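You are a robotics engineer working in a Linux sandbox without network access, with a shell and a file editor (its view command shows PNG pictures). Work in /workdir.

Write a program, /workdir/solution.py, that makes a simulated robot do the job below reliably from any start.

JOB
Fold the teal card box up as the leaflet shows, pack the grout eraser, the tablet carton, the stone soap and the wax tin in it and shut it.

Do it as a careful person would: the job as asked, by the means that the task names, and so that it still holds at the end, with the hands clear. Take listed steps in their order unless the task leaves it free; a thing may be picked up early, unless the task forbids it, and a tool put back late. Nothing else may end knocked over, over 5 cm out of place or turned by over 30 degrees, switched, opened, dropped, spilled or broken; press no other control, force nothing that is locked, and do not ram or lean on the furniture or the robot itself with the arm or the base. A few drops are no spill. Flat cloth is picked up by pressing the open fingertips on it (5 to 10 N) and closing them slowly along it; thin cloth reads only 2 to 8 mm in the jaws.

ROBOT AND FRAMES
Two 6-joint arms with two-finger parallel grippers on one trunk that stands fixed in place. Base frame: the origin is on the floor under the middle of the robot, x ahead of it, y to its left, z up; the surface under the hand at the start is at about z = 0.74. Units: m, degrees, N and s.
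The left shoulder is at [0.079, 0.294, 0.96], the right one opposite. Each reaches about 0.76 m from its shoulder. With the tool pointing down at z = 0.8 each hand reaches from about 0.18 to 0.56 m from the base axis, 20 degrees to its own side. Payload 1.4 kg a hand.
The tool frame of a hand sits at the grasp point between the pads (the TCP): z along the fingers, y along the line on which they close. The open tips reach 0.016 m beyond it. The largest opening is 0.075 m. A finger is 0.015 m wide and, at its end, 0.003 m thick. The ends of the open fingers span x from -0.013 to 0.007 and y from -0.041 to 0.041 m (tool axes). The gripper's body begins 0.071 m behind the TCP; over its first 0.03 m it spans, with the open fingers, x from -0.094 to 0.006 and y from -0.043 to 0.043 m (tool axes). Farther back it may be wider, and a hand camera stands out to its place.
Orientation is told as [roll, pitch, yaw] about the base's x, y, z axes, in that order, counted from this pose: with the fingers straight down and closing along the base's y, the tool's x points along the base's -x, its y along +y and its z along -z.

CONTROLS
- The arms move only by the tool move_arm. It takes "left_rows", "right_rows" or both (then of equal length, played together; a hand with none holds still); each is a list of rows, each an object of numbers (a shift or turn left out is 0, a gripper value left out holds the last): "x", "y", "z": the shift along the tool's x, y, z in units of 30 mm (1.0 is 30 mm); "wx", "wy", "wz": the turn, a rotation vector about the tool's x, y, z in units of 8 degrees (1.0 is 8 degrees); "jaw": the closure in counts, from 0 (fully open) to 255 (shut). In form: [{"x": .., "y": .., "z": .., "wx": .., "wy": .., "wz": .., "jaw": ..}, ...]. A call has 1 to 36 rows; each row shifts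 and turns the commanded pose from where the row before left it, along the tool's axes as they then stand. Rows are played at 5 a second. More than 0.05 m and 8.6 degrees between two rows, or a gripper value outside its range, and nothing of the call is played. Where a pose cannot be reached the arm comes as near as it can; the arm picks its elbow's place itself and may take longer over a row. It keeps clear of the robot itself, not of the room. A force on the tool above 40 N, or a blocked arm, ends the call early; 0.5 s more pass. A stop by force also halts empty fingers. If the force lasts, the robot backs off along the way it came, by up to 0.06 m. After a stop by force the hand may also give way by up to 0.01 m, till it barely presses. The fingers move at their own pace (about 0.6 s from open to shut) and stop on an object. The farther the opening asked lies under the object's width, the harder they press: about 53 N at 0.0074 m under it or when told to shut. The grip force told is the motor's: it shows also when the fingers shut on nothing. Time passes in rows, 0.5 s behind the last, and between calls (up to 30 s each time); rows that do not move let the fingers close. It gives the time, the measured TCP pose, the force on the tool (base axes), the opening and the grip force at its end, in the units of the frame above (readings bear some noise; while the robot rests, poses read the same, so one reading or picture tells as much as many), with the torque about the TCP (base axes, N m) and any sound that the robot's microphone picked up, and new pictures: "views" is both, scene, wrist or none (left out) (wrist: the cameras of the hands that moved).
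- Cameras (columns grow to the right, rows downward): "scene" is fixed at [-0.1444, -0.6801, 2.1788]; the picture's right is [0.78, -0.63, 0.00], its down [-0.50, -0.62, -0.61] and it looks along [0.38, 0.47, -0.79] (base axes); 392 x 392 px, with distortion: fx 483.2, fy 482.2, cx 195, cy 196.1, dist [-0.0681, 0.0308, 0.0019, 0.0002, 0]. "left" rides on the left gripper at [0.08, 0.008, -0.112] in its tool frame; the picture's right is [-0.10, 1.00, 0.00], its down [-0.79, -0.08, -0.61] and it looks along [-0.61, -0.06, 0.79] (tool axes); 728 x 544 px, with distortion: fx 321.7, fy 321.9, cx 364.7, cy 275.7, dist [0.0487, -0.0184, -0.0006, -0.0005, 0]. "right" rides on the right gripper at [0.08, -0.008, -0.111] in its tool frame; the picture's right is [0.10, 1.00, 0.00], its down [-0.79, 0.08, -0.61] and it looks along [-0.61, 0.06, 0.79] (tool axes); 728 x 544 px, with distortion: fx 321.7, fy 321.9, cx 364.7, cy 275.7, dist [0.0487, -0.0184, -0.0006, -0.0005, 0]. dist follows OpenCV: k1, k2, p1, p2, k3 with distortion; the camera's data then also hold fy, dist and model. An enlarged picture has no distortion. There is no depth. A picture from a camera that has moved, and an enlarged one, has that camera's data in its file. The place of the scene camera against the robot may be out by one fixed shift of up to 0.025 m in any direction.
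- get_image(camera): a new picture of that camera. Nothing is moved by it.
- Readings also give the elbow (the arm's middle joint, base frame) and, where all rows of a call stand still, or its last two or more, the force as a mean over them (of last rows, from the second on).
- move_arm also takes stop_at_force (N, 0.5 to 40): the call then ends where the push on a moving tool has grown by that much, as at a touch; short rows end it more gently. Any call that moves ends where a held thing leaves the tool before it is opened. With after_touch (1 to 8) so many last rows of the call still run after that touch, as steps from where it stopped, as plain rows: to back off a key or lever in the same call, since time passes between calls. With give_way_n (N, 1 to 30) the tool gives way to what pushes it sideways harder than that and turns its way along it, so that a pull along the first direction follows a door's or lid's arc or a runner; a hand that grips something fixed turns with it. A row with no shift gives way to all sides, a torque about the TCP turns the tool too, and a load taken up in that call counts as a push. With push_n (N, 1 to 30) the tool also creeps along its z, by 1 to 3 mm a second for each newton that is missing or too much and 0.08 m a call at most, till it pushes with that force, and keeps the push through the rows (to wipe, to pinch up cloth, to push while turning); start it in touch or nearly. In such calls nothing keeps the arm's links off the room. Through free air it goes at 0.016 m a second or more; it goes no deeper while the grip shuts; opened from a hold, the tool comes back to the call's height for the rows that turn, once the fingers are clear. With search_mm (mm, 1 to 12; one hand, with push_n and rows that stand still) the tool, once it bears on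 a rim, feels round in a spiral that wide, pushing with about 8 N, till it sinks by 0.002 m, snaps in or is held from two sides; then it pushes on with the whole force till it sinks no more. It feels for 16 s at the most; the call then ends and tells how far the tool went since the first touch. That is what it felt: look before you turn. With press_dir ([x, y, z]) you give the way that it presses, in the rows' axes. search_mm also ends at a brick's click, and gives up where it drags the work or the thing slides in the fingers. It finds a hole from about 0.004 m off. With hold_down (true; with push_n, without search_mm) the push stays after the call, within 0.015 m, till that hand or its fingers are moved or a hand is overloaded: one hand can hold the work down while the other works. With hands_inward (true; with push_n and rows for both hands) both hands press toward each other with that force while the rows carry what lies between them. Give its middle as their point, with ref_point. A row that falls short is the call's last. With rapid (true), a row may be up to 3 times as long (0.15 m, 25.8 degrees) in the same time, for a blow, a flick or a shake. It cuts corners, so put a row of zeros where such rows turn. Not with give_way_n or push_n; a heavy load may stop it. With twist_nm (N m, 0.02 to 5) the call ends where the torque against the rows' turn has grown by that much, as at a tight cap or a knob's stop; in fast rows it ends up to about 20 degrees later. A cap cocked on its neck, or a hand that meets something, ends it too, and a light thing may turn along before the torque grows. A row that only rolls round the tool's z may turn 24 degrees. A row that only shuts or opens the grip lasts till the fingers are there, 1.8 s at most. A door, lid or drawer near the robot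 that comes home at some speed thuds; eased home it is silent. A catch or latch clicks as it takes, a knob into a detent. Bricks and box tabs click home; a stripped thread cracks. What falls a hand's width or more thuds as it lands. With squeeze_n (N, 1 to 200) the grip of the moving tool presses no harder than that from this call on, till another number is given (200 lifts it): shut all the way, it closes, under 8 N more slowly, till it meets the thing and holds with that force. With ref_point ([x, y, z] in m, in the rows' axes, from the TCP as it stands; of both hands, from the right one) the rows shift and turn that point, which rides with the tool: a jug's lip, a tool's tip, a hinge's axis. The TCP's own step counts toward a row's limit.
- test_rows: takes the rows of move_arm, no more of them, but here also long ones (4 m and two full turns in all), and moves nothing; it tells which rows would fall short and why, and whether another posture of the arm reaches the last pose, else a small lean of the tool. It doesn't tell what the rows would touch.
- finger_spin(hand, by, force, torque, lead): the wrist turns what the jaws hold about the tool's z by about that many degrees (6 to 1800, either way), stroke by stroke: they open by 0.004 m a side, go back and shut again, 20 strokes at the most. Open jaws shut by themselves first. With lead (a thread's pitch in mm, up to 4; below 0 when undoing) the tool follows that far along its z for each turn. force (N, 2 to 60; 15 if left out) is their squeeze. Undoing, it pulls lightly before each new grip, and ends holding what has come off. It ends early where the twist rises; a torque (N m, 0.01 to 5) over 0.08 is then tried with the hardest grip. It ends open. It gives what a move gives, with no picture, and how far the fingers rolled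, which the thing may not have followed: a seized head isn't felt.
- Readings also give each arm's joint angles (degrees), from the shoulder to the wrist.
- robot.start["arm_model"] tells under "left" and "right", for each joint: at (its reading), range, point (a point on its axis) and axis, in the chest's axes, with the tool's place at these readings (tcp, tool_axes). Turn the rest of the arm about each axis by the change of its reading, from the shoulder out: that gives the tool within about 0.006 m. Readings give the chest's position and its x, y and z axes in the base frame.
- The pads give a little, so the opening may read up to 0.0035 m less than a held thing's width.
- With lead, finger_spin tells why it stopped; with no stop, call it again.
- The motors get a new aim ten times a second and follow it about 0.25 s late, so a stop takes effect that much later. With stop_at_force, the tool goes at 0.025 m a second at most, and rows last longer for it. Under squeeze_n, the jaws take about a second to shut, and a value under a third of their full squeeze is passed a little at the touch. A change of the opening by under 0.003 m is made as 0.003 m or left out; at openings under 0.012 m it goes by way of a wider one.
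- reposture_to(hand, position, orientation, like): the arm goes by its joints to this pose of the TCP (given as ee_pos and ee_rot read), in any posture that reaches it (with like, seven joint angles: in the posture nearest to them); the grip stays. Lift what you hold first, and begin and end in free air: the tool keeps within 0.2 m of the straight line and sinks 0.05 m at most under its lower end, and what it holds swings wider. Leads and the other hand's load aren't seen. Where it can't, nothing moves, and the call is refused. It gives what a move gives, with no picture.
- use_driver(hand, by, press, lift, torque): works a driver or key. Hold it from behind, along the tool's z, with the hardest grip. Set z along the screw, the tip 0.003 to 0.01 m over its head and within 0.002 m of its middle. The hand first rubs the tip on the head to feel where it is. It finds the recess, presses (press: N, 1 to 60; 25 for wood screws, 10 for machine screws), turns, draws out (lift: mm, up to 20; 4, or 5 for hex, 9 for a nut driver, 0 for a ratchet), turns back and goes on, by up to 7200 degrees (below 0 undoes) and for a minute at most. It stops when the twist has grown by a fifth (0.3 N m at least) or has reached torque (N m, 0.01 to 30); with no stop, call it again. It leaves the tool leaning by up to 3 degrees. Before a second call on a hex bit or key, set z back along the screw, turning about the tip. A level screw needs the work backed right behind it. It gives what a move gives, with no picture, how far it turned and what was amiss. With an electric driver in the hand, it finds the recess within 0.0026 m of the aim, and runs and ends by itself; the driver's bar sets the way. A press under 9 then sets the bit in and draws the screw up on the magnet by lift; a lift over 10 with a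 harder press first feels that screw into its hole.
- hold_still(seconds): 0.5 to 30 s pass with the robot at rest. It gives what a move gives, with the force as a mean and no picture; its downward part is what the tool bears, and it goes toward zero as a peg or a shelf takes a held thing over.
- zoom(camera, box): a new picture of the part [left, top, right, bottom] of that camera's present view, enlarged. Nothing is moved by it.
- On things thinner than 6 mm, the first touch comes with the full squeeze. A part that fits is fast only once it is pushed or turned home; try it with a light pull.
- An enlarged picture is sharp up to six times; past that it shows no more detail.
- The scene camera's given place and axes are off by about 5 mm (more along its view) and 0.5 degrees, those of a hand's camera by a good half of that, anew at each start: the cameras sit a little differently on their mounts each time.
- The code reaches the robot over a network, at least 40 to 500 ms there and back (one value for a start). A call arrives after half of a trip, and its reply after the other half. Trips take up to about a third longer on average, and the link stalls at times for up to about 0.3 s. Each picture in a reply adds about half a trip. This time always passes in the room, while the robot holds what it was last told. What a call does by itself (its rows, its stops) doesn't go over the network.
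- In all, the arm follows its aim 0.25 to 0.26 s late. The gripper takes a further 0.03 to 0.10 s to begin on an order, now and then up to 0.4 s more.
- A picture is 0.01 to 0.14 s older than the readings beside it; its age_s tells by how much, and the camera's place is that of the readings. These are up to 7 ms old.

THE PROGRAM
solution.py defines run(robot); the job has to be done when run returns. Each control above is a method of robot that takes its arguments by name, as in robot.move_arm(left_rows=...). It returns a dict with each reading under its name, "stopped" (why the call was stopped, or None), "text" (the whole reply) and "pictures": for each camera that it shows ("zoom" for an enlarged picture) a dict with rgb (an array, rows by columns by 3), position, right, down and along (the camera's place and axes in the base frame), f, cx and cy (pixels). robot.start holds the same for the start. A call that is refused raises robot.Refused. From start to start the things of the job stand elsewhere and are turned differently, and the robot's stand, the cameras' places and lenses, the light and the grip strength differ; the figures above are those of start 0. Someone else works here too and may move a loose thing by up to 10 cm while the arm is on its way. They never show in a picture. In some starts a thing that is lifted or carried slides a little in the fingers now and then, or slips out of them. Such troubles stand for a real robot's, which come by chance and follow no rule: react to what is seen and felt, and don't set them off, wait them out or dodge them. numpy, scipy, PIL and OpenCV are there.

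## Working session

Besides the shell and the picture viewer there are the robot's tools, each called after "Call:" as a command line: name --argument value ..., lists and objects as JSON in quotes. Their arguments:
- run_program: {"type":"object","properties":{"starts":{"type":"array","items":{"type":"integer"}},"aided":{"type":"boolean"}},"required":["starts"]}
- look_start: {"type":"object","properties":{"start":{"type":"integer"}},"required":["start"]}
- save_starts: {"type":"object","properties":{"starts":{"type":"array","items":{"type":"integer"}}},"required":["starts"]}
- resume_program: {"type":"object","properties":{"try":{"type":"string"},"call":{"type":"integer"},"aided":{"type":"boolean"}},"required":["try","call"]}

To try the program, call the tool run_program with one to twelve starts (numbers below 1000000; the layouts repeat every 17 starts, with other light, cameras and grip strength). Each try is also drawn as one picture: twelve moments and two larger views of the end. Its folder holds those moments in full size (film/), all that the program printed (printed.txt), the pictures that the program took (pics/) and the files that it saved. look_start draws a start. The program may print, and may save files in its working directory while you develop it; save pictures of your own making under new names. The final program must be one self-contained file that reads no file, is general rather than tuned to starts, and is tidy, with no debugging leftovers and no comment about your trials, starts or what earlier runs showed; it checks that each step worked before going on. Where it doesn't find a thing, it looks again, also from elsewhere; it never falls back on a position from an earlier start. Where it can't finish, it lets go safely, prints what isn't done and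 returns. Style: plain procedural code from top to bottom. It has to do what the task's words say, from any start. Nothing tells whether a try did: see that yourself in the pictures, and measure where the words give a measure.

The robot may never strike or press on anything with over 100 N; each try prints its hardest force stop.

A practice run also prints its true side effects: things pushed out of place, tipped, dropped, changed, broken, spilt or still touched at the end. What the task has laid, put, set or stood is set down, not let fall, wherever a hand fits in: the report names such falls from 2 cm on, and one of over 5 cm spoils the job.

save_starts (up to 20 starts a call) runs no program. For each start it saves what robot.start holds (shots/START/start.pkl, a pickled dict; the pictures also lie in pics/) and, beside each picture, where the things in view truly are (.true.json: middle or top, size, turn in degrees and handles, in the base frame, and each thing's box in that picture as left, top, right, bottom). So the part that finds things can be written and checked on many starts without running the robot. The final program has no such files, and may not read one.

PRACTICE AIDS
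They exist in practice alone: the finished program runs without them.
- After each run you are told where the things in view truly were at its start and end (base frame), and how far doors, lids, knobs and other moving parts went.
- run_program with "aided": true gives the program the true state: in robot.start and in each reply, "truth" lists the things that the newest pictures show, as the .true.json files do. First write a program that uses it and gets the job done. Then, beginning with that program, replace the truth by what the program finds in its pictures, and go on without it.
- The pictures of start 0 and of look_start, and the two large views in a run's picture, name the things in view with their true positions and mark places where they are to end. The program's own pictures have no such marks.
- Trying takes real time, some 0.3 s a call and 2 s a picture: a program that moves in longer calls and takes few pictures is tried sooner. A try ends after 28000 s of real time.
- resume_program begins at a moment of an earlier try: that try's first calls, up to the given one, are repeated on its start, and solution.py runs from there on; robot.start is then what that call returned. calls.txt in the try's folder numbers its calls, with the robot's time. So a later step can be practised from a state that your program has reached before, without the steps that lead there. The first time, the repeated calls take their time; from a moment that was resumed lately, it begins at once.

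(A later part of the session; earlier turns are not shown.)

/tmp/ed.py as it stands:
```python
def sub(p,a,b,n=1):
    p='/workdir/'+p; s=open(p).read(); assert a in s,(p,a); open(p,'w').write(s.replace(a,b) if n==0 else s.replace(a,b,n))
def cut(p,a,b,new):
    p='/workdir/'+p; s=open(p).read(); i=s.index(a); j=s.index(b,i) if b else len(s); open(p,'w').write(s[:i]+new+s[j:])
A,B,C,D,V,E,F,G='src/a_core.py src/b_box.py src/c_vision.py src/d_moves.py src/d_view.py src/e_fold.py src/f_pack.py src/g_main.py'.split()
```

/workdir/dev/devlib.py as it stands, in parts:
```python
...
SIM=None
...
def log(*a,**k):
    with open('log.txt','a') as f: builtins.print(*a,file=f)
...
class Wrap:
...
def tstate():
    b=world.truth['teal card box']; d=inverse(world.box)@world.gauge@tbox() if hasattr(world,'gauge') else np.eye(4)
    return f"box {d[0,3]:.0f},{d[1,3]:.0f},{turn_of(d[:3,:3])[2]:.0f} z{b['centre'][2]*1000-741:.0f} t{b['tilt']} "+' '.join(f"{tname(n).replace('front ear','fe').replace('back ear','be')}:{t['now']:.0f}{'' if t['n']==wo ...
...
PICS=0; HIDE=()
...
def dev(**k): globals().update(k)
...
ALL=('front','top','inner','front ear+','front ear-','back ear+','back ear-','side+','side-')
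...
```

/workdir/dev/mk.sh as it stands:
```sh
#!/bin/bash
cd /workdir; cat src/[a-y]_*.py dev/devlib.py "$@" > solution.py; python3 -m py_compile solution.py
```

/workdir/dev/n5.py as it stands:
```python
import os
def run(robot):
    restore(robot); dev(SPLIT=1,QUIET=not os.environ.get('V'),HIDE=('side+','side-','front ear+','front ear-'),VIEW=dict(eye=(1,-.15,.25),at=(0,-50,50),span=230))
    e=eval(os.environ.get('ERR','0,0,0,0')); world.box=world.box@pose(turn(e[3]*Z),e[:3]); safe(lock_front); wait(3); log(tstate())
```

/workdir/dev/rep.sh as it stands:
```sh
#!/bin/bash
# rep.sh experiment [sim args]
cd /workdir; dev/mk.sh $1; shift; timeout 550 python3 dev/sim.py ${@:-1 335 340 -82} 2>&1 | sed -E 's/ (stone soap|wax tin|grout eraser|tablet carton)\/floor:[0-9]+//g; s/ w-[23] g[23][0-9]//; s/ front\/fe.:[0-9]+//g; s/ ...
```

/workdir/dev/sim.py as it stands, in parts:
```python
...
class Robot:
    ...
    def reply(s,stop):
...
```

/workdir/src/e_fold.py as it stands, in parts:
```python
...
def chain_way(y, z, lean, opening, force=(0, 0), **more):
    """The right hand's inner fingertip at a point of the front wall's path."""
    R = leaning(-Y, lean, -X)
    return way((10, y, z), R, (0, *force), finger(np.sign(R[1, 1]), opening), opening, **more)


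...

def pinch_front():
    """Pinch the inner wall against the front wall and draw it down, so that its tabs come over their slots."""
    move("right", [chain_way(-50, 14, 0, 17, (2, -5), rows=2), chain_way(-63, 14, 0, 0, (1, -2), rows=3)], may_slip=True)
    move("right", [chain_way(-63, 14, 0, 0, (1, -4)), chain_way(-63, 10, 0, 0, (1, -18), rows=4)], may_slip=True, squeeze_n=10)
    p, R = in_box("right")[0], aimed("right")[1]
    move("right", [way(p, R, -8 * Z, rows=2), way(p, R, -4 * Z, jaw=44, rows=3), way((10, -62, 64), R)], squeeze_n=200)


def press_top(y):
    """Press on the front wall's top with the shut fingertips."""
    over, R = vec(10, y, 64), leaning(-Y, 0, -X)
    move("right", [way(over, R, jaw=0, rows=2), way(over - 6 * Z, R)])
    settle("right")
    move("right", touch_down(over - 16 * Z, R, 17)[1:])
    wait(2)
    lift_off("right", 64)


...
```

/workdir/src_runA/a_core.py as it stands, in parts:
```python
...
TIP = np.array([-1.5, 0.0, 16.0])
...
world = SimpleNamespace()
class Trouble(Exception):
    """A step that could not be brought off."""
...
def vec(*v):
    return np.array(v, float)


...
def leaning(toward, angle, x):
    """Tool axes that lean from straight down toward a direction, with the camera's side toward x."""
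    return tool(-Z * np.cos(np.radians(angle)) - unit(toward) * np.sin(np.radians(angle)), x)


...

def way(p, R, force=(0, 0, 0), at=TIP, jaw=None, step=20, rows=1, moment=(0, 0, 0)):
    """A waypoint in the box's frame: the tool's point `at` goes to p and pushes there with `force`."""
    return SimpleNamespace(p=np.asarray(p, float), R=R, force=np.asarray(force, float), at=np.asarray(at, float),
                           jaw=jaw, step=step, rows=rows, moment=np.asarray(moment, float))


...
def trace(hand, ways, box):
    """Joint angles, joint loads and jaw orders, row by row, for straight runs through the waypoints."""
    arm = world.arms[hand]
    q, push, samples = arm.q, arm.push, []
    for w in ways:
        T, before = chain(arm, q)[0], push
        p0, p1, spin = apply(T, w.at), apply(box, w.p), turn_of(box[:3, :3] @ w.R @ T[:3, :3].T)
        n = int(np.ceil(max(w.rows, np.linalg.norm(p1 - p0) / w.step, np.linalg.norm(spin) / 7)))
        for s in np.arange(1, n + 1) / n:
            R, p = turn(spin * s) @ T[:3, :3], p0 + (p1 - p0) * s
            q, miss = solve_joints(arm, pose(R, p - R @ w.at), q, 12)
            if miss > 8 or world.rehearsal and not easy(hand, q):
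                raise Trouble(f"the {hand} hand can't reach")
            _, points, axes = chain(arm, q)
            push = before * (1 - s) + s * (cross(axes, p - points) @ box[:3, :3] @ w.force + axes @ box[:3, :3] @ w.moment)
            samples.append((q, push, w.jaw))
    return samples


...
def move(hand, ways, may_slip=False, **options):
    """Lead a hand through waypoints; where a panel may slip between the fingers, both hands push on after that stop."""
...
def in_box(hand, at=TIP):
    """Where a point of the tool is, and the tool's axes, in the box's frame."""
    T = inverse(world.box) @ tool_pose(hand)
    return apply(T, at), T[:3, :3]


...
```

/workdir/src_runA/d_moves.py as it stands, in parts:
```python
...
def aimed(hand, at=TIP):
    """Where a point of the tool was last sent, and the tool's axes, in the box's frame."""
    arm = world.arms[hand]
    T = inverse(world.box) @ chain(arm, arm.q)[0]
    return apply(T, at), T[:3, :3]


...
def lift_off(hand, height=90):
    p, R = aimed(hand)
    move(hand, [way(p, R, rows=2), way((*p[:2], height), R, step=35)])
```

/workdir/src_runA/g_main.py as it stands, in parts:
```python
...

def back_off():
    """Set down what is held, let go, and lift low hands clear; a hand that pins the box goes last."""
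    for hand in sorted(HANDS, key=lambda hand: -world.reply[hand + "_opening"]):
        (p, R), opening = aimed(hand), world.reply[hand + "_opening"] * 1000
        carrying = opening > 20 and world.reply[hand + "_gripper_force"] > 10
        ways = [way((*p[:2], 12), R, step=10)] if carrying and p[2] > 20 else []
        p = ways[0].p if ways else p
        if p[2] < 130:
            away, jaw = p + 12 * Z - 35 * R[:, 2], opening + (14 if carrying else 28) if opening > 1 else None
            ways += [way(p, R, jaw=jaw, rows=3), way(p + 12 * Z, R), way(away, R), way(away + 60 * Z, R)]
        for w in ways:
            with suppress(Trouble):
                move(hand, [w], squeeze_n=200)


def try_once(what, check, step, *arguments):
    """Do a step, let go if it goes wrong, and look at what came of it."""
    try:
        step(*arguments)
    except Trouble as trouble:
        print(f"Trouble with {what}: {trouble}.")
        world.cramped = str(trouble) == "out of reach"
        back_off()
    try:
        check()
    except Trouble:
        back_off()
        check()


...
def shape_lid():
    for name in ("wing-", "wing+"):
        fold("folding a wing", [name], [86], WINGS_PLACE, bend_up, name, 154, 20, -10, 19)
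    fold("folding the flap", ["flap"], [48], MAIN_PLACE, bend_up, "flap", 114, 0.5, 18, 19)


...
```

```bash
cd /workdir; cat > /tmp/e3.py <<'E'
exec(open('/tmp/ed.py').read())
sub(E,'''    p, R = in_box("right")[0], aimed("right")[1]
    move("right", [way(p, R, -8 * Z, rows=2), way(p, R, -4 * Z, jaw=44, rows=3), way((10, -62, 64), R)], squeeze_n=200)
''','''    p, R = in_box("right")[0], aimed("right")[1]
    move("right", [way(p, R, -8 * Z, rows=2), way(p, R, -4 * Z, jaw=44, rows=3), way((10, -62, 64), leaning(-X, 8, -X))],
         squeeze_n=200)
''')
sub(E,'''    over, R = vec(10, y, 64), leaning(-Y, 0, -X)''','''    over, R = vec(10, y, 64), leaning(-X, 8, -X)''')
sub(E,'''    pinch_front()
    for y in (-62, -58, None, -61, -65):
        if y is None:
            move("right", [chain_way(-42, 64, 0, 40), chain_way(-43, 22, 0, 30, (2, -4), step=12)], may_slip=True)
            pinch_front()
        else:
            press_top(y)
        if world.clicks or world.rehearsal:
            break
    lift_off("right")
''','''    pinch_front()
    press_top(-62)
    for step, *arguments in ((press_top, -58), (pinch_again,), (press_top, -61), (press_top, -65)):
        if world.clicks < 2 and not world.rehearsal:
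            step(*arguments)
    lift_off("right")
''')
sub(E,'''def press_top(y):''','''def pinch_again():
    move("right", [way((10, -62, 64), aimed("right")[1], jaw=40, rows=2), chain_way(-43, 22, 0, 32, (2, -4), step=12)],
         may_slip=True)
    pinch_front()


def press_top(y):''')
sub(A,'''def way(p, R, force=(0, 0, 0), at=TIP, jaw=None, step=20, rows=1, moment=(0, 0, 0)):''','''def way(p, R, force=(0, 0, 0), at=TIP, jaw=None, step=20, rows=1, moment=(0, 0, 0), slack=8):''')
sub(A,'''rows=rows, moment=np.asarray(moment, float))''','''rows=rows, moment=np.asarray(moment, float), slack=slack)''')
sub(A,'''            if miss > 8 or''','''            if miss > w.slack or''')
sub(D,'''way((*p[:2], height), R, step=35)])''','''way((*p[:2], height), R, step=35, slack=40)])''')
sub(G,'''            ways += [way(p, R, jaw=jaw, rows=3), way(p + 12 * Z, R), way(away, R), way(away + 60 * Z, R)]''',
'''            ways += [way(p, R, jaw=jaw, rows=3)] + [way(spot, R, slack=60) for spot in (p + 12 * Z, away, away + 60 * Z)]''')
sub(G,'''bend_up, name, 154, 20, -10, 19)''','''bend_up, name, 154, 20, -10, 19, tries=7)''')
sub(G,'''    """Do a step, let go if it goes wrong, and look at what came of it."""
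''','''    """Do a step, let go if it goes wrong, and look at what came of it."""
    if world.reply["t"] > PATIENCE:
        raise Trouble("the job takes too long")
''')
sub(G,'''def back_off():''','''PATIENCE = 1900


def back_off():''')
E
python3 /tmp/e3.py
for e in 0,0,0,0 0,-4,0,0 0,4,0,0 ; do echo ERR $e; ERR=$e W=160 dev/rep.sh dev/n5.py 1 358 132 -1 side+=90 side-=90 fe+=86 fe-=86 front=39 top=20 inner=5 | tail -4; done;  V=1 W=200 dev/rep.sh dev/n5.py 1 355 131 9 side+=90 side-=90 fe+=86 fe-=86 front=39 top=20 inner=5 | tail -42; cat src/[a-y]_*.py | awk 'length>125{print length": "$0}'; cat src/[a-y]_*.py > /tmp/f.py; python3 -m pyflakes /tmp/f.py
```

```text
ERR 0,0,0,0
   TEXT heard: click
box 0,0,0 front:90 inner:90 top:90
 sim 88 s real 18 s
ERR 0,-4,0,0
   TEXT heard: click
box 0,2,0 front:90 inner:90 top:90
 sim 88 s real 20 s
ERR 0,4,0,0
   TEXT heard: click
box 0,-3,0 front:90 inner:90 top:90
 sim 89 s real 19 s
21 pinch_front r [10 -63 3] e[0 0 0] r[0 0 0] F[1 1 10] w9 g53 | box 1,0,0 front:90 inner:90 top:90 | l.f-/floor:17 r.f+/floor:23 r.f+/inner:44 r.f-/front:45
22 pinch_front r [10 -63 3] e[0 -17 1] r[-2 1 0] F[1 -2 7] w44 g2 | box 1,0,0 front:90 inner:90 top:90 | l.f-/floor:15 r.f+/floor:12 r.f+/inner:42 r.f-/front:39
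23 pinch_front r [10 -62 64] e[1 2 3] r[0 0 0] F[2 1 -1] w44 g0 | box 1,0,0 front:90 inner:90 top:90 | l.f-/floor:16 r.f+/floor:10 r.f+/inner:1 hh58
24 press_top r [10 -62 64] e[1 2 3] r[0 0 0] F[2 1 -1] | box 1,0,0 front:90 inner:90 top:90 | l.f-/floor:15
25 press_top r [10 -62 58] e[-1 0 -1] r[0 0 0] F[0 0 2] | box 1,0,0 front:90 inner:90 top:90 | l.f-/floor:15
27 press_top r [10 -62 46] e[0 0 3] r[0 0 0] F[0 1 3] | box 1,0,0 front:90 inner:90 top:90 | l.f-/floor:15 r.f+/top:3 r.f-/top:4
28 press_top r [10 -62 48] e[0 0 1] r[0 0 0] F[-1 0 17] | box 1,0,0 front:90 inner:90 top:90 | l.f-/floor:19 r.f+/top:12 r.f-/top:10
30 lift_off r [10 -62 48] e[0 0 1] r[0 0 0] F[-1 0 0] | box 1,0,0 front:90 inner:90 top:90 | l.f-/floor:18 r.f+/top:12 r.f-/top:11
31 lift_off r [10 -62 64] e[1 1 3] r[0 0 0] F[-1 0 -2] | box 1,0,0 front:90 inner:90 top:90 | l.f-/floor:15 r.f+/top:1
32 press_top r [10 -58 64] e[-1 0 0] r[0 0 0] F[-2 -2 2] | box 1,0,0 front:90 inner:90 top:90 | l.f-/floor:15
33 press_top r [10 -58 58] e[-1 0 0] r[0 0 0] F[1 0 2] | box 1,0,0 front:90 inner:90 top:90 | l.f-/floor:15
34 press_top r [10 -58 46] e[0 0 1] r[0 0 0] F[1 0 3] | box 1,0,0 front:90 inner:90 top:90 | l.f-/floor:16 r.f+/inner:4 r.f-/inner:4
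35 press_top r [10 -58 48] e[0 1 -1] r[0 0 0] F[0 -1 17] | box 1,0,0 front:90 inner:90 top:91 | l.f-/floor:15 r.f+/inner:10 r.f-/inner:8
37 lift_off r [10 -58 48] e[0 0 -1] r[0 0 0] F[0 -1 0] | box 1,0,0 front:90 inner:90 top:90 | l.f-/floor:19 r.f+/inner:10 r.f-/inner:8
38 lift_off r [10 -58 64] e[1 2 3] r[0 0 0] F[0 0 -2] | box 1,0,0 front:90 inner:90 top:90 | l.f-/floor:15
39 pinch_again r [10 -62 64] e[1 -1 0] r[0 0 0] F[2 2 -2] w40 g0 | box 1,0,0 front:90 inner:90 top:90 | l.f-/floor:15
40 pinch_again r [10 -43 22] e[-5 5 -15] r[0 1 0] F[-2 -1 1] w32 g0 | box 1,0,0 front:90 inner:90 top:90 | l.f-/floor:15 hh54
41 pinch_front r [10 -50 14] e[-3 -1 -11] r[0 1 0] F[1 -1 4] w17 g1 | box 1,0,0 front:90 inner:90 top:90 | l.f-/floor:16 r.f-/front:3 r.f+/floor:6 hh58
42 pinch_front r [10 -63 14] e[-3 0 -11] r[0 1 0] F[1 1 -3] w9 g53 | box 1,1,0 front:90 inner:90 top:90 | l.f-/floor:22 r.f+/floor:5 r.f-/front:42 r.f+/inner:43
43 pinch_front r [10 -63 14] e[-3 0 -11] r[0 1 0] F[1 1 -1] w9 g10 | box 1,1,0 front:90 inner:90 top:90 | l.f-/floor:19 r.f+/inner:42 r.f-/front:38
44 pinch_front r [10 -63 10] e[-3 0 -7] r[0 1 0] F[1 0 18] w9 g10 | box 1,1,0 front:90 inner:90 top:90 | l.f-/floor:16 r.f+/inner:12 r.f-/front:13 r.f+/floor:18
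45 pinch_front r [7 -63 3] e[0 0 0] r[0 0 0] F[2 1 6] w9 g53 | box 1,0,0 front:89 inner:90 top:90 | l.f-/floor:16 r.f+/floor:20 r.f+/inner:44 r.f-/front:46
46 pinch_front r [7 -63 3] e[0 -17 1] r[-3 1 0] F[2 -2 3] w44 g2 | box 1,1,0 front:90 inner:90 top:90 | l.f-/floor:17 r.f+/floor:15 r.f+/inner:41 r.f-/front:34
47 pinch_front r [10 -62 64] e[1 2 3] r[0 0 0] F[2 1 -1] w44 g0 | box 1,1,0 front:90 inner:90 top:90 | l.f-/floor:17 r.f+/floor:6 hh59
48 press_top r [10 -61 64] e[2 1 4] r[0 -1 0] F[-2 -2 2] | box 1,1,0 front:90 inner:90 top:90 | l.f-/floor:15
49 press_top r [10 -61 58] e[-1 -1 -1] r[0 0 0] F[1 0 2] | box 1,1,0 front:90 inner:90 top:90 | l.f-/floor:15
51 press_top r [10 -61 46] e[0 0 3] r[0 0 0] F[1 0 3] | box 1,1,0 front:90 inner:90 top:90 | l.f-/floor:16 r.f+/top:5 r.f-/top:5
52 press_top r [10 -61 48] e[0 0 1] r[0 0 0] F[0 -1 17] | box 1,1,0 front:90 inner:90 top:91 | l.f-/floor:19 r.f+/top:12 r.f-/top:10
54 lift_off r [10 -61 48] e[0 0 1] r[0 0 0] F[0 0 0] | box 0,0,0 front:90 inner:90 top:90 | l.f-/floor:19 r.f+/top:12 r.f-/top:10
55 lift_off r [10 -61 64] e[1 1 3] r[0 0 0] F[0 0 -2] | box 0,0,0 front:90 inner:90 top:90 | l.f-/floor:15 r.f-/top:1
56 press_top r [10 -65 64] e[1 -1 0] r[0 0 0] F[2 2 -2] | box 0,0,0 front:90 inner:90 top:90 | l.f-/floor:15
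57 press_top r [10 -65 58] e[1 -1 0] r[0 0 0] F[0 1 2] | box 0,0,0 front:90 inner:90 top:90 | l.f-/floor:15
59 press_top r [10 -65 46] e[0 0 3] r[0 0 0] F[1 0 3] | box 0,0,0 front:90 inner:90 top:90 | l.f-/floor:17 r.f+/top:3 r.f-/top:2
60 press_top r [10 -65 48] e[0 0 1] r[0 0 0] F[0 -1 17] | box 0,0,0 front:90 inner:90 top:90 | l.f-/floor:18 r.f+/top:13 r.f-/top:12
62 lift_off r [10 -65 48] e[0 0 1] r[0 0 0] F[0 -1 0] | box 0,0,0 front:90 inner:90 top:90 | l.f-/floor:18 r.f+/top:13 r.f-/top:12
63 lift_off r [10 -65 64] e[1 1 3] r[0 0 0] F[0 -1 -2] | box 0,0,0 front:90 inner:90 top:90 | l.f-/floor:15
64 lift_off r [10 -65 64] e[1 1 3] r[0 0 0] F[0 -1 -2] | box 0,0,0 front:90 inner:90 top:90 | l.f-/floor:15
65 lift_off r [10 -65 90] e[1 2 4] r[0 0 0] F[0 -1 -1] | box 0,0,0 front:90 inner:90 top:90 | l.f-/floor:15
67 lift_off l [0 24 3] e[-2 1 2] r[0 0 0] F[1 0 -1] | box 0,0,0 front:90 inner:90 top:90 | l.f-/floor:15
68 lift_off l [0 24 90] e[2 -1 3] r[0 0 0] F[0 1 -2] | box 0,0,0 front:90 inner:90 top:90 | 
box 0,0,0 front:90 inner:90 top:90
 sim 89 s real 21 s
150:                                   top=point and np.c_[[np.sign(point[0]) * 129.6] * 12, point[1] + axis[0] * np.linspace(4, 36, 12), [CARD / 2] * 12],
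136:     return SimpleNamespace(panel=panel, points=np.c_[points, 0 * panel], outward=np.c_[outward, 0 * panel], cut=is_cut(points, outward))
137:     dark = cv2.morphologyEx(((hsv[..., 1] * light / (light + 8) < 0.3) & (light < 50)).astype(np.uint8), cv2.MORPH_OPEN, np.ones((5, 5)))
129:     seeds = [state] + [max((state | {"x": state["x"] + dx, "y": state["y"] + dy, "yaw": state["yaw"] + by} for dx, dy in shifts),
126:     points, outward, along = (np.einsum("nij,nj->ni", T[:, :3, :3], v) for v in (spots, RIMS.outward, cross(RIMS.outward, Z)))
126:         return box_score(shots, trial) - sum(abs(trial[name] - state[name]) * (0.1 if name in worked else 2) for name in live)
130:                 best = max([best] + [best | dict(zip(group, values)) for values in product(angles, repeat=len(group))], key=score)
132:     bends = [{name: 1} for name in live] + [{name: 1, child: -1} for name in live for child in live if PANELS[child].parent == name]
127:     return refine_box(shots, best, dict.fromkeys(("x", "y", "yaw"), 10) | {name: 10 if name in worked else 3 for name in live})
133:                 state = climb(score, max((climb(score, seed, moves, (5, 2.5)) for seed in seeds), key=score), moves, (1.2, 0.6, 0.6))
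127:     position, orientation, like = ([*map(float, world.reply[hand + name])] for name in ("_ee_pos", "_ee_rot", "_joint angles"))
128:     for view in sorted(ways, key=lambda view: view[2] / 2000 + slants.index(view[1]) / 25 - in_sight(hand, ways[view], points)):
139:         world.goods = {name: world.box @ stages[-1] @ inverse(world.box) @ T if in_the_box(name) else T for name, T in world.goods.items()}
126:     stops = (-51, 75, 40, 52, (4, -2)), (-39, 64, 38, 52, (3, -5)), (-34, 49, 30, 52, (1, -7.5)), (-34, 32, 22, 46, (0.5, -9))
127:     move("right", [chain_way(-63, 14, 0, 0, (1, -4)), chain_way(-63, 10, 0, 0, (1, -18), rows=4)], may_slip=True, squeeze_n=10)
130:         together([back_way(58, 62 - angle / 4, force, angle)], placed(tipped(angle), [way(grip.p, grip.R, (angle / 3 - 12) * Z)]))
129:     taken = [footprint(other, inverse(world.box) @ T) for other, T in world.goods.items() if other != name and in_the_box(other)]
129:         plans = [(abs(a - b) + 0.1 * a + takes[a][1] + puts[b][1] / 2, a, b) for a, b in product(takes, puts) if abs(a - b) < 15]
129:     move(hand, placed(slot, [way(6 * Z, put, step=10), way(6 * Z, put, jaw=width + 7, rows=3), way(76 * Z, put)]), squeeze_n=200)
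python3.13: No module named pyflakes
```

```bash
cd /workdir; cat > dev/m2.py <<'E'
_run=run
def run(robot):
    world.truth={t['name'].replace('teal card box ',''):t|{'n':0} for t in robot.start.get('truth',[])}
    dev(PICS=1,QUIET=bool(SIM),HIDE=ALL,FALLBACK=False); _run(Wrap(robot)); log('END',tstate(),'t',world.reply['t'])
E
rm -rf src_runB; cp -r src src_runB; W=150 timeout 500 dev/rep.sh dev/m2.py 1 358 132 -1 side+=90 side-=90 fe+=90 fe-=90 front=90 top=90 inner=90 be+=88 be-=88 back=35 lid=5 flap=57 wing+=91 wing-=91 2>&1 | tail -12
```

```text
  TRAY [ 522. -135.] 85
  SURVEY [374. 140.] -1 box 16,8,0 back:32 wing-:91 flap:57 wing+:91 |  t 66.7 n 38
  SURVEY [388. 146.] -2 box 14,6,-2 back:32 wing-:91 flap:57 wing+:91 |  t 131.7 n 76
  SURVEY [357. 132.] -1 box -1,-0,-0 back:32 wing-:91 flap:57 wing+:91 |  t 144.3 n 82
  SURVEY [373. 140.] -1 box 16,8,0 back:32 wing-:91 flap:57 wing+:91 |  t 208.4 n 119
  SURVEY [389. 147.] -1 box 16,8,0 back:32 wing-:91 flap:57 wing+:91 |  t 272.3 n 156
  SURVEY [357. 132.] -1 box -1,0,-0 back:32 wing-:91 flap:57 wing+:91 |  t 284.7 n 162
  SURVEY [373. 140.] -1 box 16,9,-0 back:32 wing-:91 flap:57 wing+:91 |  t 348.6 n 199
  SURVEY [389. 148.] -1 box 16,8,0 back:32 wing-:91 flap:57 wing+:91 |  t 412.5 n 236
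PRINT Stopped, as locking the front wall didn't succeed. Not done: fold and lock the front wall; raise the back wall; fold the lid's wings and flap; p
END box -0,-0,-0 back:32 wing-:91 flap:57 wing+:91 t 414.0
 sim 414 s real 54 s
```

Call:
run_program --starts '[54,56,59,61,87,89,92,96,99,101,91,95]' --aided true

```text
start 54: the program ran to its end; ended at 1112 s after 514 calls; force stops 0; side effects: none; picture: runs/051_start54/film.png
truly, at the start (base frame, m): teal card box middle [0.356, 0.309, 0.741], turned -6.0 degrees; grout eraser middle [0.328, 0.017, 0.753], turned 31.0 degrees; teal card box inside top [0.356, 0.31, 0.743], turned -6.0 degrees; tablet carton middle [0.45, 0.008, 0.753], turned 31.0 degrees; stone soap middle [0.413, 0.069, 0.753], turned 31.0 degrees; wax tin middle [0.365, -0.044, 0.753], turned -59.0 degrees; teal card box back wall middle [0.365, 0.398, 0.741], turned to -0.0 degrees (shut 90.0, open 0.0); teal card box left side middle [0.248, 0.319, 0.741], turned to 0.0 degrees (shut 90.0, open 0.0); teal card box front wall middle [0.348, 0.22, 0.741], turned to -0.0 degrees (shut 90.0, open 0.0); teal card box right side middle [0.465, 0.298, 0.741], turned to 0.0 degrees (shut 90.0, open 0.0); teal card box left back ear middle [0.256, 0.408, 0.741], turned to 0.0 degrees (shut 90.0, open 0.0); teal card box right back ear middle [0.473, 0.386, 0.741], turned to 0.0 degrees (shut 90.0, open 0.0); teal card box wall top middle [0.345, 0.194, 0.741], turned to -0.0 degrees (shut 90.0, open 0.0); teal card box lid middle [0.373, 0.481, 0.741], turned to -0.0 degrees (shut 90.0, open 0.0); teal card box left front ear middle [0.239, 0.228, 0.741], turned to -0.0 degrees (shut 90.0, open 0.0); teal card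 box right front ear middle [0.456, 0.207, 0.741], turned to -0.0 degrees (shut 90.0, open 0.0)
truly, at the end (base frame, m): teal card box back wall middle [0.368, 0.309, 0.764], turned to 87.2 degrees (shut 90.0, open 0.0); teal card box lid middle [0.367, 0.249, 0.786], turned to 93.5 degrees (shut 90.0, open 0.0); teal card box right back ear middle [0.429, 0.304, 0.764], turned to 89.4 degrees (shut 90.0, open 0.0); teal card box left lid wing middle [0.286, 0.247, 0.769], turned to 92.9 degrees (shut 90.0, open 0.0); teal card box left side middle [0.281, 0.243, 0.764], turned to 90.3 degrees (shut 90.0, open 0.0); teal card box right lid wing middle [0.449, 0.245, 0.769], turned to 91.9 degrees (shut 90.0, open 0.0); teal card box right side middle [0.454, 0.241, 0.764], turned to 89.5 degrees (shut 90.0, open 0.0); teal card box wall top middle [0.366, 0.178, 0.787], turned to 83.5 degrees (shut 90.0, open 0.0); teal card box lid flap middle [0.367, 0.186, 0.767], turned to 86.1 degrees (shut 90.0, open 0.0); teal card box inner wall middle [0.366, 0.182, 0.765], turned to 95.6 degrees (shut 90.0, open 0.0); teal card box front wall middle [0.366, 0.175, 0.764], turned to 89.4 degrees (shut 90.0, open 0.0)
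truly, parts that move: teal card box back wall turns from 90 (shut) to 0 (open) degrees: -0 at the start, -0.4 to 90.6 on the way, 87.2 at the end; teal card box left side turns from 90 (shut) to 0 (open) degrees: 0 at the start, 0 to 147.6 on the way, 90.3 at the end; teal card box front wall turns from 90 (shut) to 0 (open) degrees: -0 at the start, -1.4 to 90.7 on the way, 89.4 at the end; teal card box right side turns from 90 (shut) to 0 (open) degrees: 0 at the start, -0.1 to 147.5 on the way, 89.5 at the end; teal card box left back ear turns from 90 (shut) to 0 (open) degrees: 0 at the start, -27.8 to 156.5 on the way, 89.4 at the end; teal card box right back ear turns from 90 (shut) to 0 (open) degrees: 0 at the start, -27.7 to 149.3 on the way, 89.4 at the end; teal card box wall top turns from 90 (shut) to 0 (open) degrees: -0 at the start, -0.2 to 98.5 on the way, 83.5 at the end; teal card box lid turns from 90 (shut) to 0 (open) degrees: -0 at the start, -0.2 to 93.5 on the way, 93.5 at the end

start 56: the program ran to its end; ended at 1023 s after 450 calls; force stops 0; side effects: none; picture: runs/051_start56/film.png
truly, at the start (base frame, m): teal card box middle [0.415, 0.184, 0.741], turned -37.0 degrees; grout eraser middle [0.396, -0.206, 0.753], turned 68.0 degrees; teal card box inside top [0.416, 0.185, 0.743], turned -37.0 degrees; tablet carton middle [0.5, -0.14, 0.753], turned 68.0 degrees; stone soap middle [0.433, -0.113, 0.753], turned 68.0 degrees; wax tin middle [0.462, -0.233, 0.753], turned -22.0 degrees; teal card box left front ear middle [0.272, 0.177, 0.741], turned to -0.0 degrees (shut 90.0, open 0.0); teal card box front wall middle [0.36, 0.113, 0.741], turned to -0.0 degrees (shut 90.0, open 0.0); teal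 card box wall top middle [0.345, 0.092, 0.741], turned to -0.0 degrees (shut 90.0, open 0.0); teal card box inner wall middle [0.329, 0.072, 0.741], turned to 0.0 degrees (shut 90.0, open 0.0); teal card box left side middle [0.328, 0.25, 0.741], turned to 0.0 degrees (shut 90.0, open 0.0); teal card box right front ear middle [0.446, 0.045, 0.741], turned to -0.0 degrees (shut 90.0, open 0.0); grey goods tray middle [0.448, -0.173, 0.746], turned -22.0 degrees; teal card box right side middle [0.501, 0.118, 0.741], turned to 0.0 degrees (shut 90.0, open 0.0); teal card box left back ear middle [0.382, 0.321, 0.741], turned to 0.0 degrees (shut 90.0, open 0.0); teal card box back wall middle [0.469, 0.255, 0.741], turned to -0.0 degrees (shut 90.0, open 0.0)
truly, at the end (base frame, m): teal card box middle [0.362, 0.14, 0.741], turned 0.0 degrees; teal card box inside top [0.362, 0.142, 0.743], turned 0.0 degrees; teal card box left back ear middle [0.301, 0.203, 0.764], turned to 90.0 degrees (shut 90.0, open 0.0); teal card box back wall middle [0.362, 0.208, 0.764], turned to 87.4 degrees (shut 90.0, open 0.0); teal card box lid middle [0.362, 0.147, 0.784], turned to 95.2 degrees (shut 90.0, open 0.0); teal card box left lid wing middle [0.281, 0.145, 0.767], turned to 92.6 degrees (shut 90.0, open 0.0); teal card box left side middle [0.276, 0.14, 0.764], turned to 90.1 degrees (shut 90.0, open 0.0); grey goods tray middle [0.447, -0.173, 0.746], turned -22.0 degrees; teal card box right side middle [0.449, 0.14, 0.764], turned to 89.7 degrees (shut 90.0, open 0.0); teal card box wall top middle [0.362, 0.076, 0.787], turned to 84.5 degrees (shut 90.0, open 0.0); teal card box lid flap middle [0.362, 0.085, 0.763], turned to 84.5 degrees (shut 90.0, open 0.0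); teal card box left front ear middle [0.304, 0.077, 0.764], turned to 89.6 degrees (shut 90.0, open 0.0); teal card box inner wall middle [0.362, 0.08, 0.765], turned to 94.6 degrees (shut 90.0, open 0.0); teal card box front wall middle [0.362, 0.073, 0.764], turned to 89.4 degrees (shut 90.0, open 0.0)
truly, parts that move: teal card box left front ear turns from 90 (shut) to 0 (open) degrees: -0 at the start, -27.8 to 155.5 on the way, 89.6 at the end; teal card box front wall turns from 90 (shut) to 0 (open) degrees: -0 at the start, -1.9 to 90.7 on the way, 89.4 at the end; teal card box wall top turns from 90 (shut) to 0 (open) degrees: -0 at the start, -0 to 98.5 on the way, 84.5 at the end; teal card box inner wall turns from 90 (shut) to 0 (open) degrees: 0 at the start, -0.1 to 109.5 on the way, 94.6 at the end; teal card box left side turns from 90 (shut) to 0 (open) degrees: 0 at the start, 0 to 147.7 on the way, 90.1 at the end; teal card box right front ear turns from 90 (shut) to 0 (open) degrees: -0 at the start, -26.3 to 152.9 on the way, 89.6 at the end; teal card box right side turns from 90 (shut) to 0 (open) degrees: 0 at the start, 0 to 147.3 on the way, 89.7 at the end; teal card box left back ear turns from 90 (shut) to 0 (open) degrees: 0 at the start, -27.8 to 156.3 on the way, 90 at the end

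start 59: the program ran to its end; ended at 982 s after 433 calls; force stops 0; side effects: none; picture: runs/051_start59/film.png
truly, at the start (base frame, m): teal card box middle [0.413, 0.131, 0.741], turned 2.0 degrees; grout eraser middle [0.466, -0.206, 0.753], turned -40.0 degrees; teal card box inside top [0.413, 0.133, 0.743], turned 2.0 degrees; tablet carton middle [0.497, -0.325, 0.753], turned -40.0 degrees; stone soap middle [0.543, -0.27, 0.753], turned -40.0 degrees; wax tin middle [0.42, -0.261, 0.753], turned -130.0 degrees; teal card box left front ear middle [0.307, 0.036, 0.741], turned to -0.0 degrees (shut 90.0, open 0.0); teal card box left side middle [0.304, 0.128, 0.741], turned to 0.0 degrees (shut 90.0, open 0.0); teal card box front wall middle [0.416, 0.042, 0.741], turned to -0.0 degrees (shut 90.0, open 0.0); teal card box wall top middle [0.416, 0.016, 0.741], turned to -0.0 degrees (shut 90.0, open 0.0); teal card box inner wall middle [0.417, -0.01, 0.741], turned to 0.0 degrees (shut 90.0, open 0.0); teal card box left back ear middle [0.301, 0.216, 0.741], turned to 0.0 degrees (shut 90.0, open 0.0); teal card box back wall middle [0.41, 0.22, 0.741], turned to -0.0 degrees (shut 90.0, open 0.0); grey goods tray middle [0.481, -0.266, 0.746], turned -130.0 degrees; teal card box right front ear middle [0.525, 0.042, 0.741], turned to -0.0 degrees (shut 90.0, open 0.0); teal card box left lid wing middle [0.309, 0.304, 0.741], turned to 0.0 degrees (shut 90.0, open 0.0)
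truly, at the end (base frame, m): teal card box inside top [0.363, 0.129, 0.743], turned -2.0 degrees; teal card box back wall middle [0.365, 0.195, 0.764], turned to 87.4 degrees (shut 90.0, open 0.0); teal card box right back ear middle [0.426, 0.189, 0.764], turned to 89.4 degrees (shut 90.0, open 0.0); grey goods tray middle [0.481, -0.266, 0.746], turned -130.0 degrees; teal card box lid middle [0.363, 0.134, 0.784], turned to 95.0 degrees (shut 90.0, open 0.0); teal card box left lid wing middle [0.282, 0.134, 0.767], turned to 92.3 degrees (shut 90.0, open 0.0); teal card box left side middle [0.277, 0.13, 0.764], turned to 89.8 degrees (shut 90.0, open 0.0); teal card box right lid wing middle [0.445, 0.13, 0.767], turned to 92.0 degrees (shut 90.0, open 0.0); teal card box right side middle [0.45, 0.125, 0.764], turned to 89.6 degrees (shut 90.0, open 0.0); teal card box wall top middle [0.361, 0.064, 0.787], turned to 82.2 degrees (shut 90.0, open 0.0); teal card box lid flap middle [0.362, 0.072, 0.763], turned to 84.6 degrees (shut 90.0, open 0.0); teal card box inner wall middle [0.362, 0.067, 0.765], turned to 96.8 degrees (shut 90.0, open 0.0); teal card box front wall middle [0.361, 0.06, 0.764], turned to 89.4 degrees (shut 90.0, open 0.0)
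truly, parts that move: teal card box left front ear turns from 90 (shut) to 0 (open) degrees: -0 at the start, -25.1 to 155.6 on the way, 89.6 at the end; teal card box left side turns from 90 (shut) to 0 (open) degrees: 0 at the start, 0 to 146.9 on the way, 89.8 at the end; teal card box front wall turns from 90 (shut) to 0 (open) degrees: -0 at the start, -1 to 90.5 on the way, 89.4 at the end; teal card box wall top turns from 90 (shut) to 0 (open) degrees: -0 at the start, -0.1 to 98.1 on the way, 82.2 at the end; teal card box inner wall turns from 90 (shut) to 0 (open) degrees: 0 at the start, 0 to 110 on the way, 96.8 at the end; teal card box left back ear turns from 90 (shut) to 0 (open) degrees: 0 at the start, -25.6 to 156.2 on the way, 89.4 at the end; teal card box back wall turns from 90 (shut) to 0 (open) degrees: -0 at the start, -0.6 to 90.6 on the way, 87.4 at the end; teal card box right front ear turns from 90 (shut) to 0 (open) degrees: -0 at the start, -27.3 to 151.7 on the way, 89.6 at the end

start 61: the program ran to its end; ended at 744 s after 367 calls; force stops 0; side effects: none; picture: runs/051_start61/film.png
truly, at the start (base frame, m): teal card box middle [0.511, 0.164, 0.741], turned -72.0 degrees; grout eraser middle [0.542, -0.214, 0.753], turned 136.0 degrees; teal card box inside top [0.512, 0.164, 0.743], turned -72.0 degrees; tablet carton middle [0.519, -0.093, 0.753], turned 136.0 degrees; stone soap middle [0.47, -0.145, 0.753], turned 136.0 degrees; wax tin middle [0.591, -0.162, 0.753], turned 46.0 degrees; teal card box inner wall middle [0.377, 0.119, 0.741], turned to 0.0 degrees (shut 90.0, open 0.0); teal card box wall top middle [0.402, 0.127, 0.741], turned to -0.0 degrees (shut 90.0, open 0.0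); grey goods tray middle [0.53, -0.154, 0.746], turned 46.0 degrees; teal card box front wall middle [0.426, 0.135, 0.741], turned to -0.0 degrees (shut 90.0, open 0.0); teal card box right front ear middle [0.458, 0.031, 0.741], turned to -0.0 degrees (shut 90.0, open 0.0); teal card box left front ear middle [0.389, 0.238, 0.741], turned to -0.0 degrees (shut 90.0, open 0.0); teal card box right side middle [0.545, 0.06, 0.741], turned to 0.0 degrees (shut 90.0, open 0.0); teal card box left side middle [0.476, 0.267, 0.741], turned to 0.0 degrees (shut 90.0, open 0.0); teal card box back wall middle [0.596, 0.192, 0.741], turned to -0.0 degrees (shut 90.0, open 0.0); teal card box right back ear middle [0.629, 0.088, 0.741], turned to 0.0 degrees (shut 90.0, open 0.0)
truly, at the end (base frame, m): teal card box middle [0.368, 0.134, 0.741], turned 0.0 degrees; grout eraser middle [0.542, -0.214, 0.753], turned 136.0 degrees; teal card box inside top [0.368, 0.136, 0.743], turned 0.0 degrees; tablet carton middle [0.519, -0.093, 0.753], turned 136.0 degrees; stone soap middle [0.47, -0.145, 0.753], turned 136.0 degrees; wax tin middle [0.591, -0.162, 0.753], turned 46.0 degrees; teal card box left lid wing middle [0.271, 0.29, 0.806], turned to 0.5 degrees (shut 90.0, open 0.0); teal card box lid middle [0.369, 0.287, 0.804], turned to 0.2 degrees (shut 90.0, open 0.0); teal card box right lid wing middle [0.468, 0.289, 0.806], turned to 0.2 degrees (shut 90.0, open 0.0); teal card box back wall middle [0.369, 0.219, 0.755], turned to 35.7 degrees (shut 90.0, open 0.0); teal card box left back ear middle [0.308, 0.198, 0.764], turned to 90.5 degrees (shut 90.0, open 0.0); teal card box right back ear middle [0.43, 0.197, 0.764], turned to 90.4 degrees (shut 90.0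, open 0.0); teal card box left side middle [0.282, 0.135, 0.764], turned to 90.2 degrees (shut 90.0, open 0.0); teal card box right side middle [0.455, 0.134, 0.764], turned to 89.0 degrees (shut 90.0, open 0.0); teal card box wall top middle [0.368, 0.071, 0.787], turned to 82.1 degrees (shut 90.0, open 0.0); teal card box left front ear middle [0.31, 0.071, 0.764], turned to 89.6 degrees (shut 90.0, open 0.0)
truly, parts that move: teal card box inner wall turns from 90 (shut) to 0 (open) degrees: 0 at the start, 0 to 107.9 on the way, 96.9 at the end; teal card box wall top turns from 90 (shut) to 0 (open) degrees: -0 at the start, -0.1 to 98.5 on the way, 82.1 at the end; teal card box front wall turns from 90 (shut) to 0 (open) degrees: -0 at the start, -1.5 to 90.7 on the way, 89.4 at the end; teal card box right front ear turns from 90 (shut) to 0 (open) degrees: -0 at the start, -25.5 to 150.3 on the way, 89.6 at the end; teal card box left front ear turns from 90 (shut) to 0 (open) degrees: -0 at the start, -26.9 to 155.8 on the way, 89.6 at the end; teal card box right side turns from 90 (shut) to 0 (open) degrees: 0 at the start, 0 to 147 on the way, 89 at the end; teal card box left side turns from 90 (shut) to 0 (open) degrees: 0 at the start, 0 to 147.5 on the way, 90.2 at the end; teal card box back wall turns from 90 (shut) to 0 (open) degrees: -0 at the start, -0.3 to 90.6 on the way, 35.7 at the end

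start 87: the program ran to its end; ended at 998 s after 391 calls; force stops 1, the hardest at 40 N; side effects: none; picture: runs/051_start87/film.png
truly, at the start (base frame, m): teal card box middle [0.368, 0.155, 0.741], turned -112.0 degrees; grout eraser middle [0.494, -0.237, 0.753], turned 136.0 degrees; teal card box inside top [0.369, 0.155, 0.743], turned -112.0 degrees; tablet carton middle [0.472, -0.116, 0.753], turned 136.0 degrees; stone soap middle [0.422, -0.167, 0.753], turned 136.0 degrees; wax tin middle [0.544, -0.185, 0.753], turned 46.0 degrees; teal card box right side middle [0.328, 0.054, 0.741], turned to 0.0 degrees (shut 90.0, open 0.0); teal card box right front ear middle [0.242, 0.088, 0.741], turned to -0.0 degrees (shut 90.0, open 0.0); teal card box front wall middle [0.285, 0.188, 0.741], turned to -0.0 degrees (shut 90.0, open 0.0); teal card box wall top middle [0.261, 0.198, 0.741], turned to -0.0 degrees (shut 90.0, open 0.0); teal card box inner wall middle [0.237, 0.207, 0.741], turned to -0.0 degrees (shut 90.0, open 0.0); teal card box right back ear middle [0.41, 0.022, 0.741], turned to 0.0 degrees (shut 90.0, open 0.0); teal card box back wall middle [0.451, 0.123, 0.741], turned to -0.0 degrees (shut 90.0, open 0.0); teal card box left side middle [0.408, 0.257, 0.741], turned to 0.0 degrees (shut 90.0, open 0.0); teal card box left front ear middle [0.323, 0.291, 0.741], turned to -0.0 degrees (shut 90.0, open 0.0); teal card box left back ear middle [0.49, 0.224, 0.741], turned to 0.0 degrees (shut 90.0, open 0.0)
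truly, at the end (base frame, m): teal card box middle [0.366, 0.13, 0.741], turned 0.0 degrees; teal card box inside top [0.366, 0.131, 0.743], turned 0.0 degrees; teal card box back wall middle [0.366, 0.197, 0.764], turned to 87.5 degrees (shut 90.0, open 0.0); teal card box lid middle [0.366, 0.137, 0.783], turned to 95.5 degrees (shut 90.0, open 0.0); teal card box left lid wing middle [0.285, 0.135, 0.766], turned to 94.0 degrees (shut 90.0, open 0.0); teal card box left side middle [0.279, 0.13, 0.764], turned to 90.1 degrees (shut 90.0, open 0.0); grey goods tray middle [0.482, -0.176, 0.746], turned 46.0 degrees; teal card box right side middle [0.452, 0.129, 0.764], turned to 89.8 degrees (shut 90.0, open 0.0); teal card box wall top middle [0.365, 0.066, 0.787], turned to 83.7 degrees (shut 90.0, open 0.0); teal card box lid flap middle [0.365, 0.075, 0.762], turned to 84.1 degrees (shut 90.0, open 0.0); teal card box left front ear middle [0.307, 0.067, 0.764], turned to 89.6 degrees (shut 90.0, open 0.0); teal card box inner wall middle [0.365, 0.07, 0.765], turned to 95.3 degrees (shut 90.0, open 0.0); teal card box front wall middle [0.365, 0.063, 0.764], turned to 89.4 degrees (shut 90.0, open 0.0)
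truly, parts that move: teal card box right side turns from 90 (shut) to 0 (open) degrees: 0 at the start, 0 to 148.6 on the way, 89.8 at the end; teal card box right front ear turns from 90 (shut) to 0 (open) degrees: -0 at the start, -29.3 to 148.2 on the way, 89.6 at the end; teal card box front wall turns from 90 (shut) to 0 (open) degrees: -0 at the start, -1.2 to 90.7 on the way, 89.4 at the end; teal card box wall top turns from 90 (shut) to 0 (open) degrees: -0 at the start, -0.2 to 98.5 on the way, 83.7 at the end; teal card box inner wall turns from 90 (shut) to 0 (open) degrees: -0 at the start, -0 to 110.1 on the way, 95.3 at the end; teal card box right back ear turns from 90 (shut) to 0 (open) degrees: 0 at the start, -30 to 152.4 on the way, 89.7 at the end; teal card box back wall turns from 90 (shut) to 0 (open) degrees: -0 at the start, -0.5 to 90.6 on the way, 87.5 at the end; teal card box left side turns from 90 (shut) to 0 (open) degrees: 0 at the start, 0 to 148 on the way, 90.1 at the end

start 89: the program ran to its end; ended at 914 s after 388 calls; force stops 0; side effects: none; picture: runs/051_start89/film.png
truly, at the start (base frame, m): teal card box middle [0.412, 0.16, 0.741], turned -108.0 degrees; grout eraser middle [0.36, -0.202, 0.753], turned 113.0 degrees; teal card box inside top [0.414, 0.16, 0.743], turned -108.0 degrees; tablet carton middle [0.388, -0.082, 0.753], turned 113.0 degrees; stone soap middle [0.321, -0.11, 0.753], turned 113.0 degrees; wax tin middle [0.427, -0.174, 0.753], turned 23.0 degrees; grey goods tray middle [0.374, -0.142, 0.746], turned 23.0 degrees; teal card box wall top middle [0.303, 0.195, 0.741], turned to -0.0 degrees (shut 90.0, open 0.0); teal card box front wall middle [0.327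, 0.187, 0.741], turned to -0.0 degrees (shut 90.0, open 0.0); teal card box right front ear middle [0.292, 0.084, 0.741], turned to -0.0 degrees (shut 90.0, open 0.0); teal card box inner wall middle [0.278, 0.203, 0.741], turned to 0.0 degrees (shut 90.0, open 0.0); teal card box right side middle [0.379, 0.056, 0.741], turned to 0.0 degrees (shut 90.0, open 0.0); teal card box left front ear middle [0.358, 0.292, 0.741], turned to -0.0 degrees (shut 90.0, open 0.0); teal card box left side middle [0.446, 0.264, 0.741], turned to 0.0 degrees (shut 90.0, open 0.0); teal card box back wall middle [0.497, 0.133, 0.741], turned to -0.0 degrees (shut 90.0, open 0.0); teal card box right back ear middle [0.464, 0.029, 0.741], turned to 0.0 degrees (shut 90.0, open 0.0)
truly, at the end (base frame, m): teal card box middle [0.359, 0.133, 0.741], turned -2.0 degrees; teal card box inside top [0.359, 0.134, 0.743], turned -2.0 degrees; teal card box left back ear middle [0.299, 0.197, 0.764], turned to 91.0 degrees (shut 90.0, open 0.0); teal card box back wall middle [0.361, 0.199, 0.764], turned to 89.6 degrees (shut 90.0, open 0.0); teal card box lid middle [0.359, 0.138, 0.783], turned to 93.5 degrees (shut 90.0, open 0.0); teal card box left lid wing middle [0.277, 0.139, 0.766], turned to 92.7 degrees (shut 90.0, open 0.0); teal card box left side middle [0.272, 0.135, 0.764], turned to 89.8 degrees (shut 90.0, open 0.0); grey goods tray middle [0.374, -0.142, 0.746], turned 23.0 degrees; teal card box right side middle [0.445, 0.13, 0.764], turned to 89.5 degrees (shut 90.0, open 0.0); teal card box wall top middle [0.356, 0.069, 0.787], turned to 85.5 degrees (shut 90.0, open 0.0); teal card box left front ear middle [0.299, 0.071, 0.764], turned to 89.6 degrees (shut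 90.0, open 0.0); teal card box inner wall middle [0.357, 0.073, 0.765], turned to 93.5 degrees (shut 90.0, open 0.0); teal card box front wall middle [0.356, 0.066, 0.764], turned to 89.4 degrees (shut 90.0, open 0.0)
truly, parts that move: teal card box wall top turns from 90 (shut) to 0 (open) degrees: -0 at the start, -0.2 to 98.5 on the way, 85.5 at the end; teal card box front wall turns from 90 (shut) to 0 (open) degrees: -0 at the start, -1.3 to 90.7 on the way, 89.4 at the end; teal card box right front ear turns from 90 (shut) to 0 (open) degrees: -0 at the start, -26.7 to 151.8 on the way, 89.6 at the end; teal card box inner wall turns from 90 (shut) to 0 (open) degrees: 0 at the start, 0 to 110.6 on the way, 93.5 at the end; teal card box right side turns from 90 (shut) to 0 (open) degrees: 0 at the start, 0 to 147.4 on the way, 89.5 at the end; teal card box left front ear turns from 90 (shut) to 0 (open) degrees: -0 at the start, -26.8 to 155.8 on the way, 89.6 at the end; teal card box left side turns from 90 (shut) to 0 (open) degrees: 0 at the start, 0 to 147.4 on the way, 89.8 at the end; teal card box back wall turns from 90 (shut) to 0 (open) degrees: -0 at the start, -0.3 to 90.6 on the way, 89.6 at the end

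start 92: the program ran to its end; ended at 1108 s after 451 calls; force stops 0; side effects: none; picture: runs/051_start92/film.png
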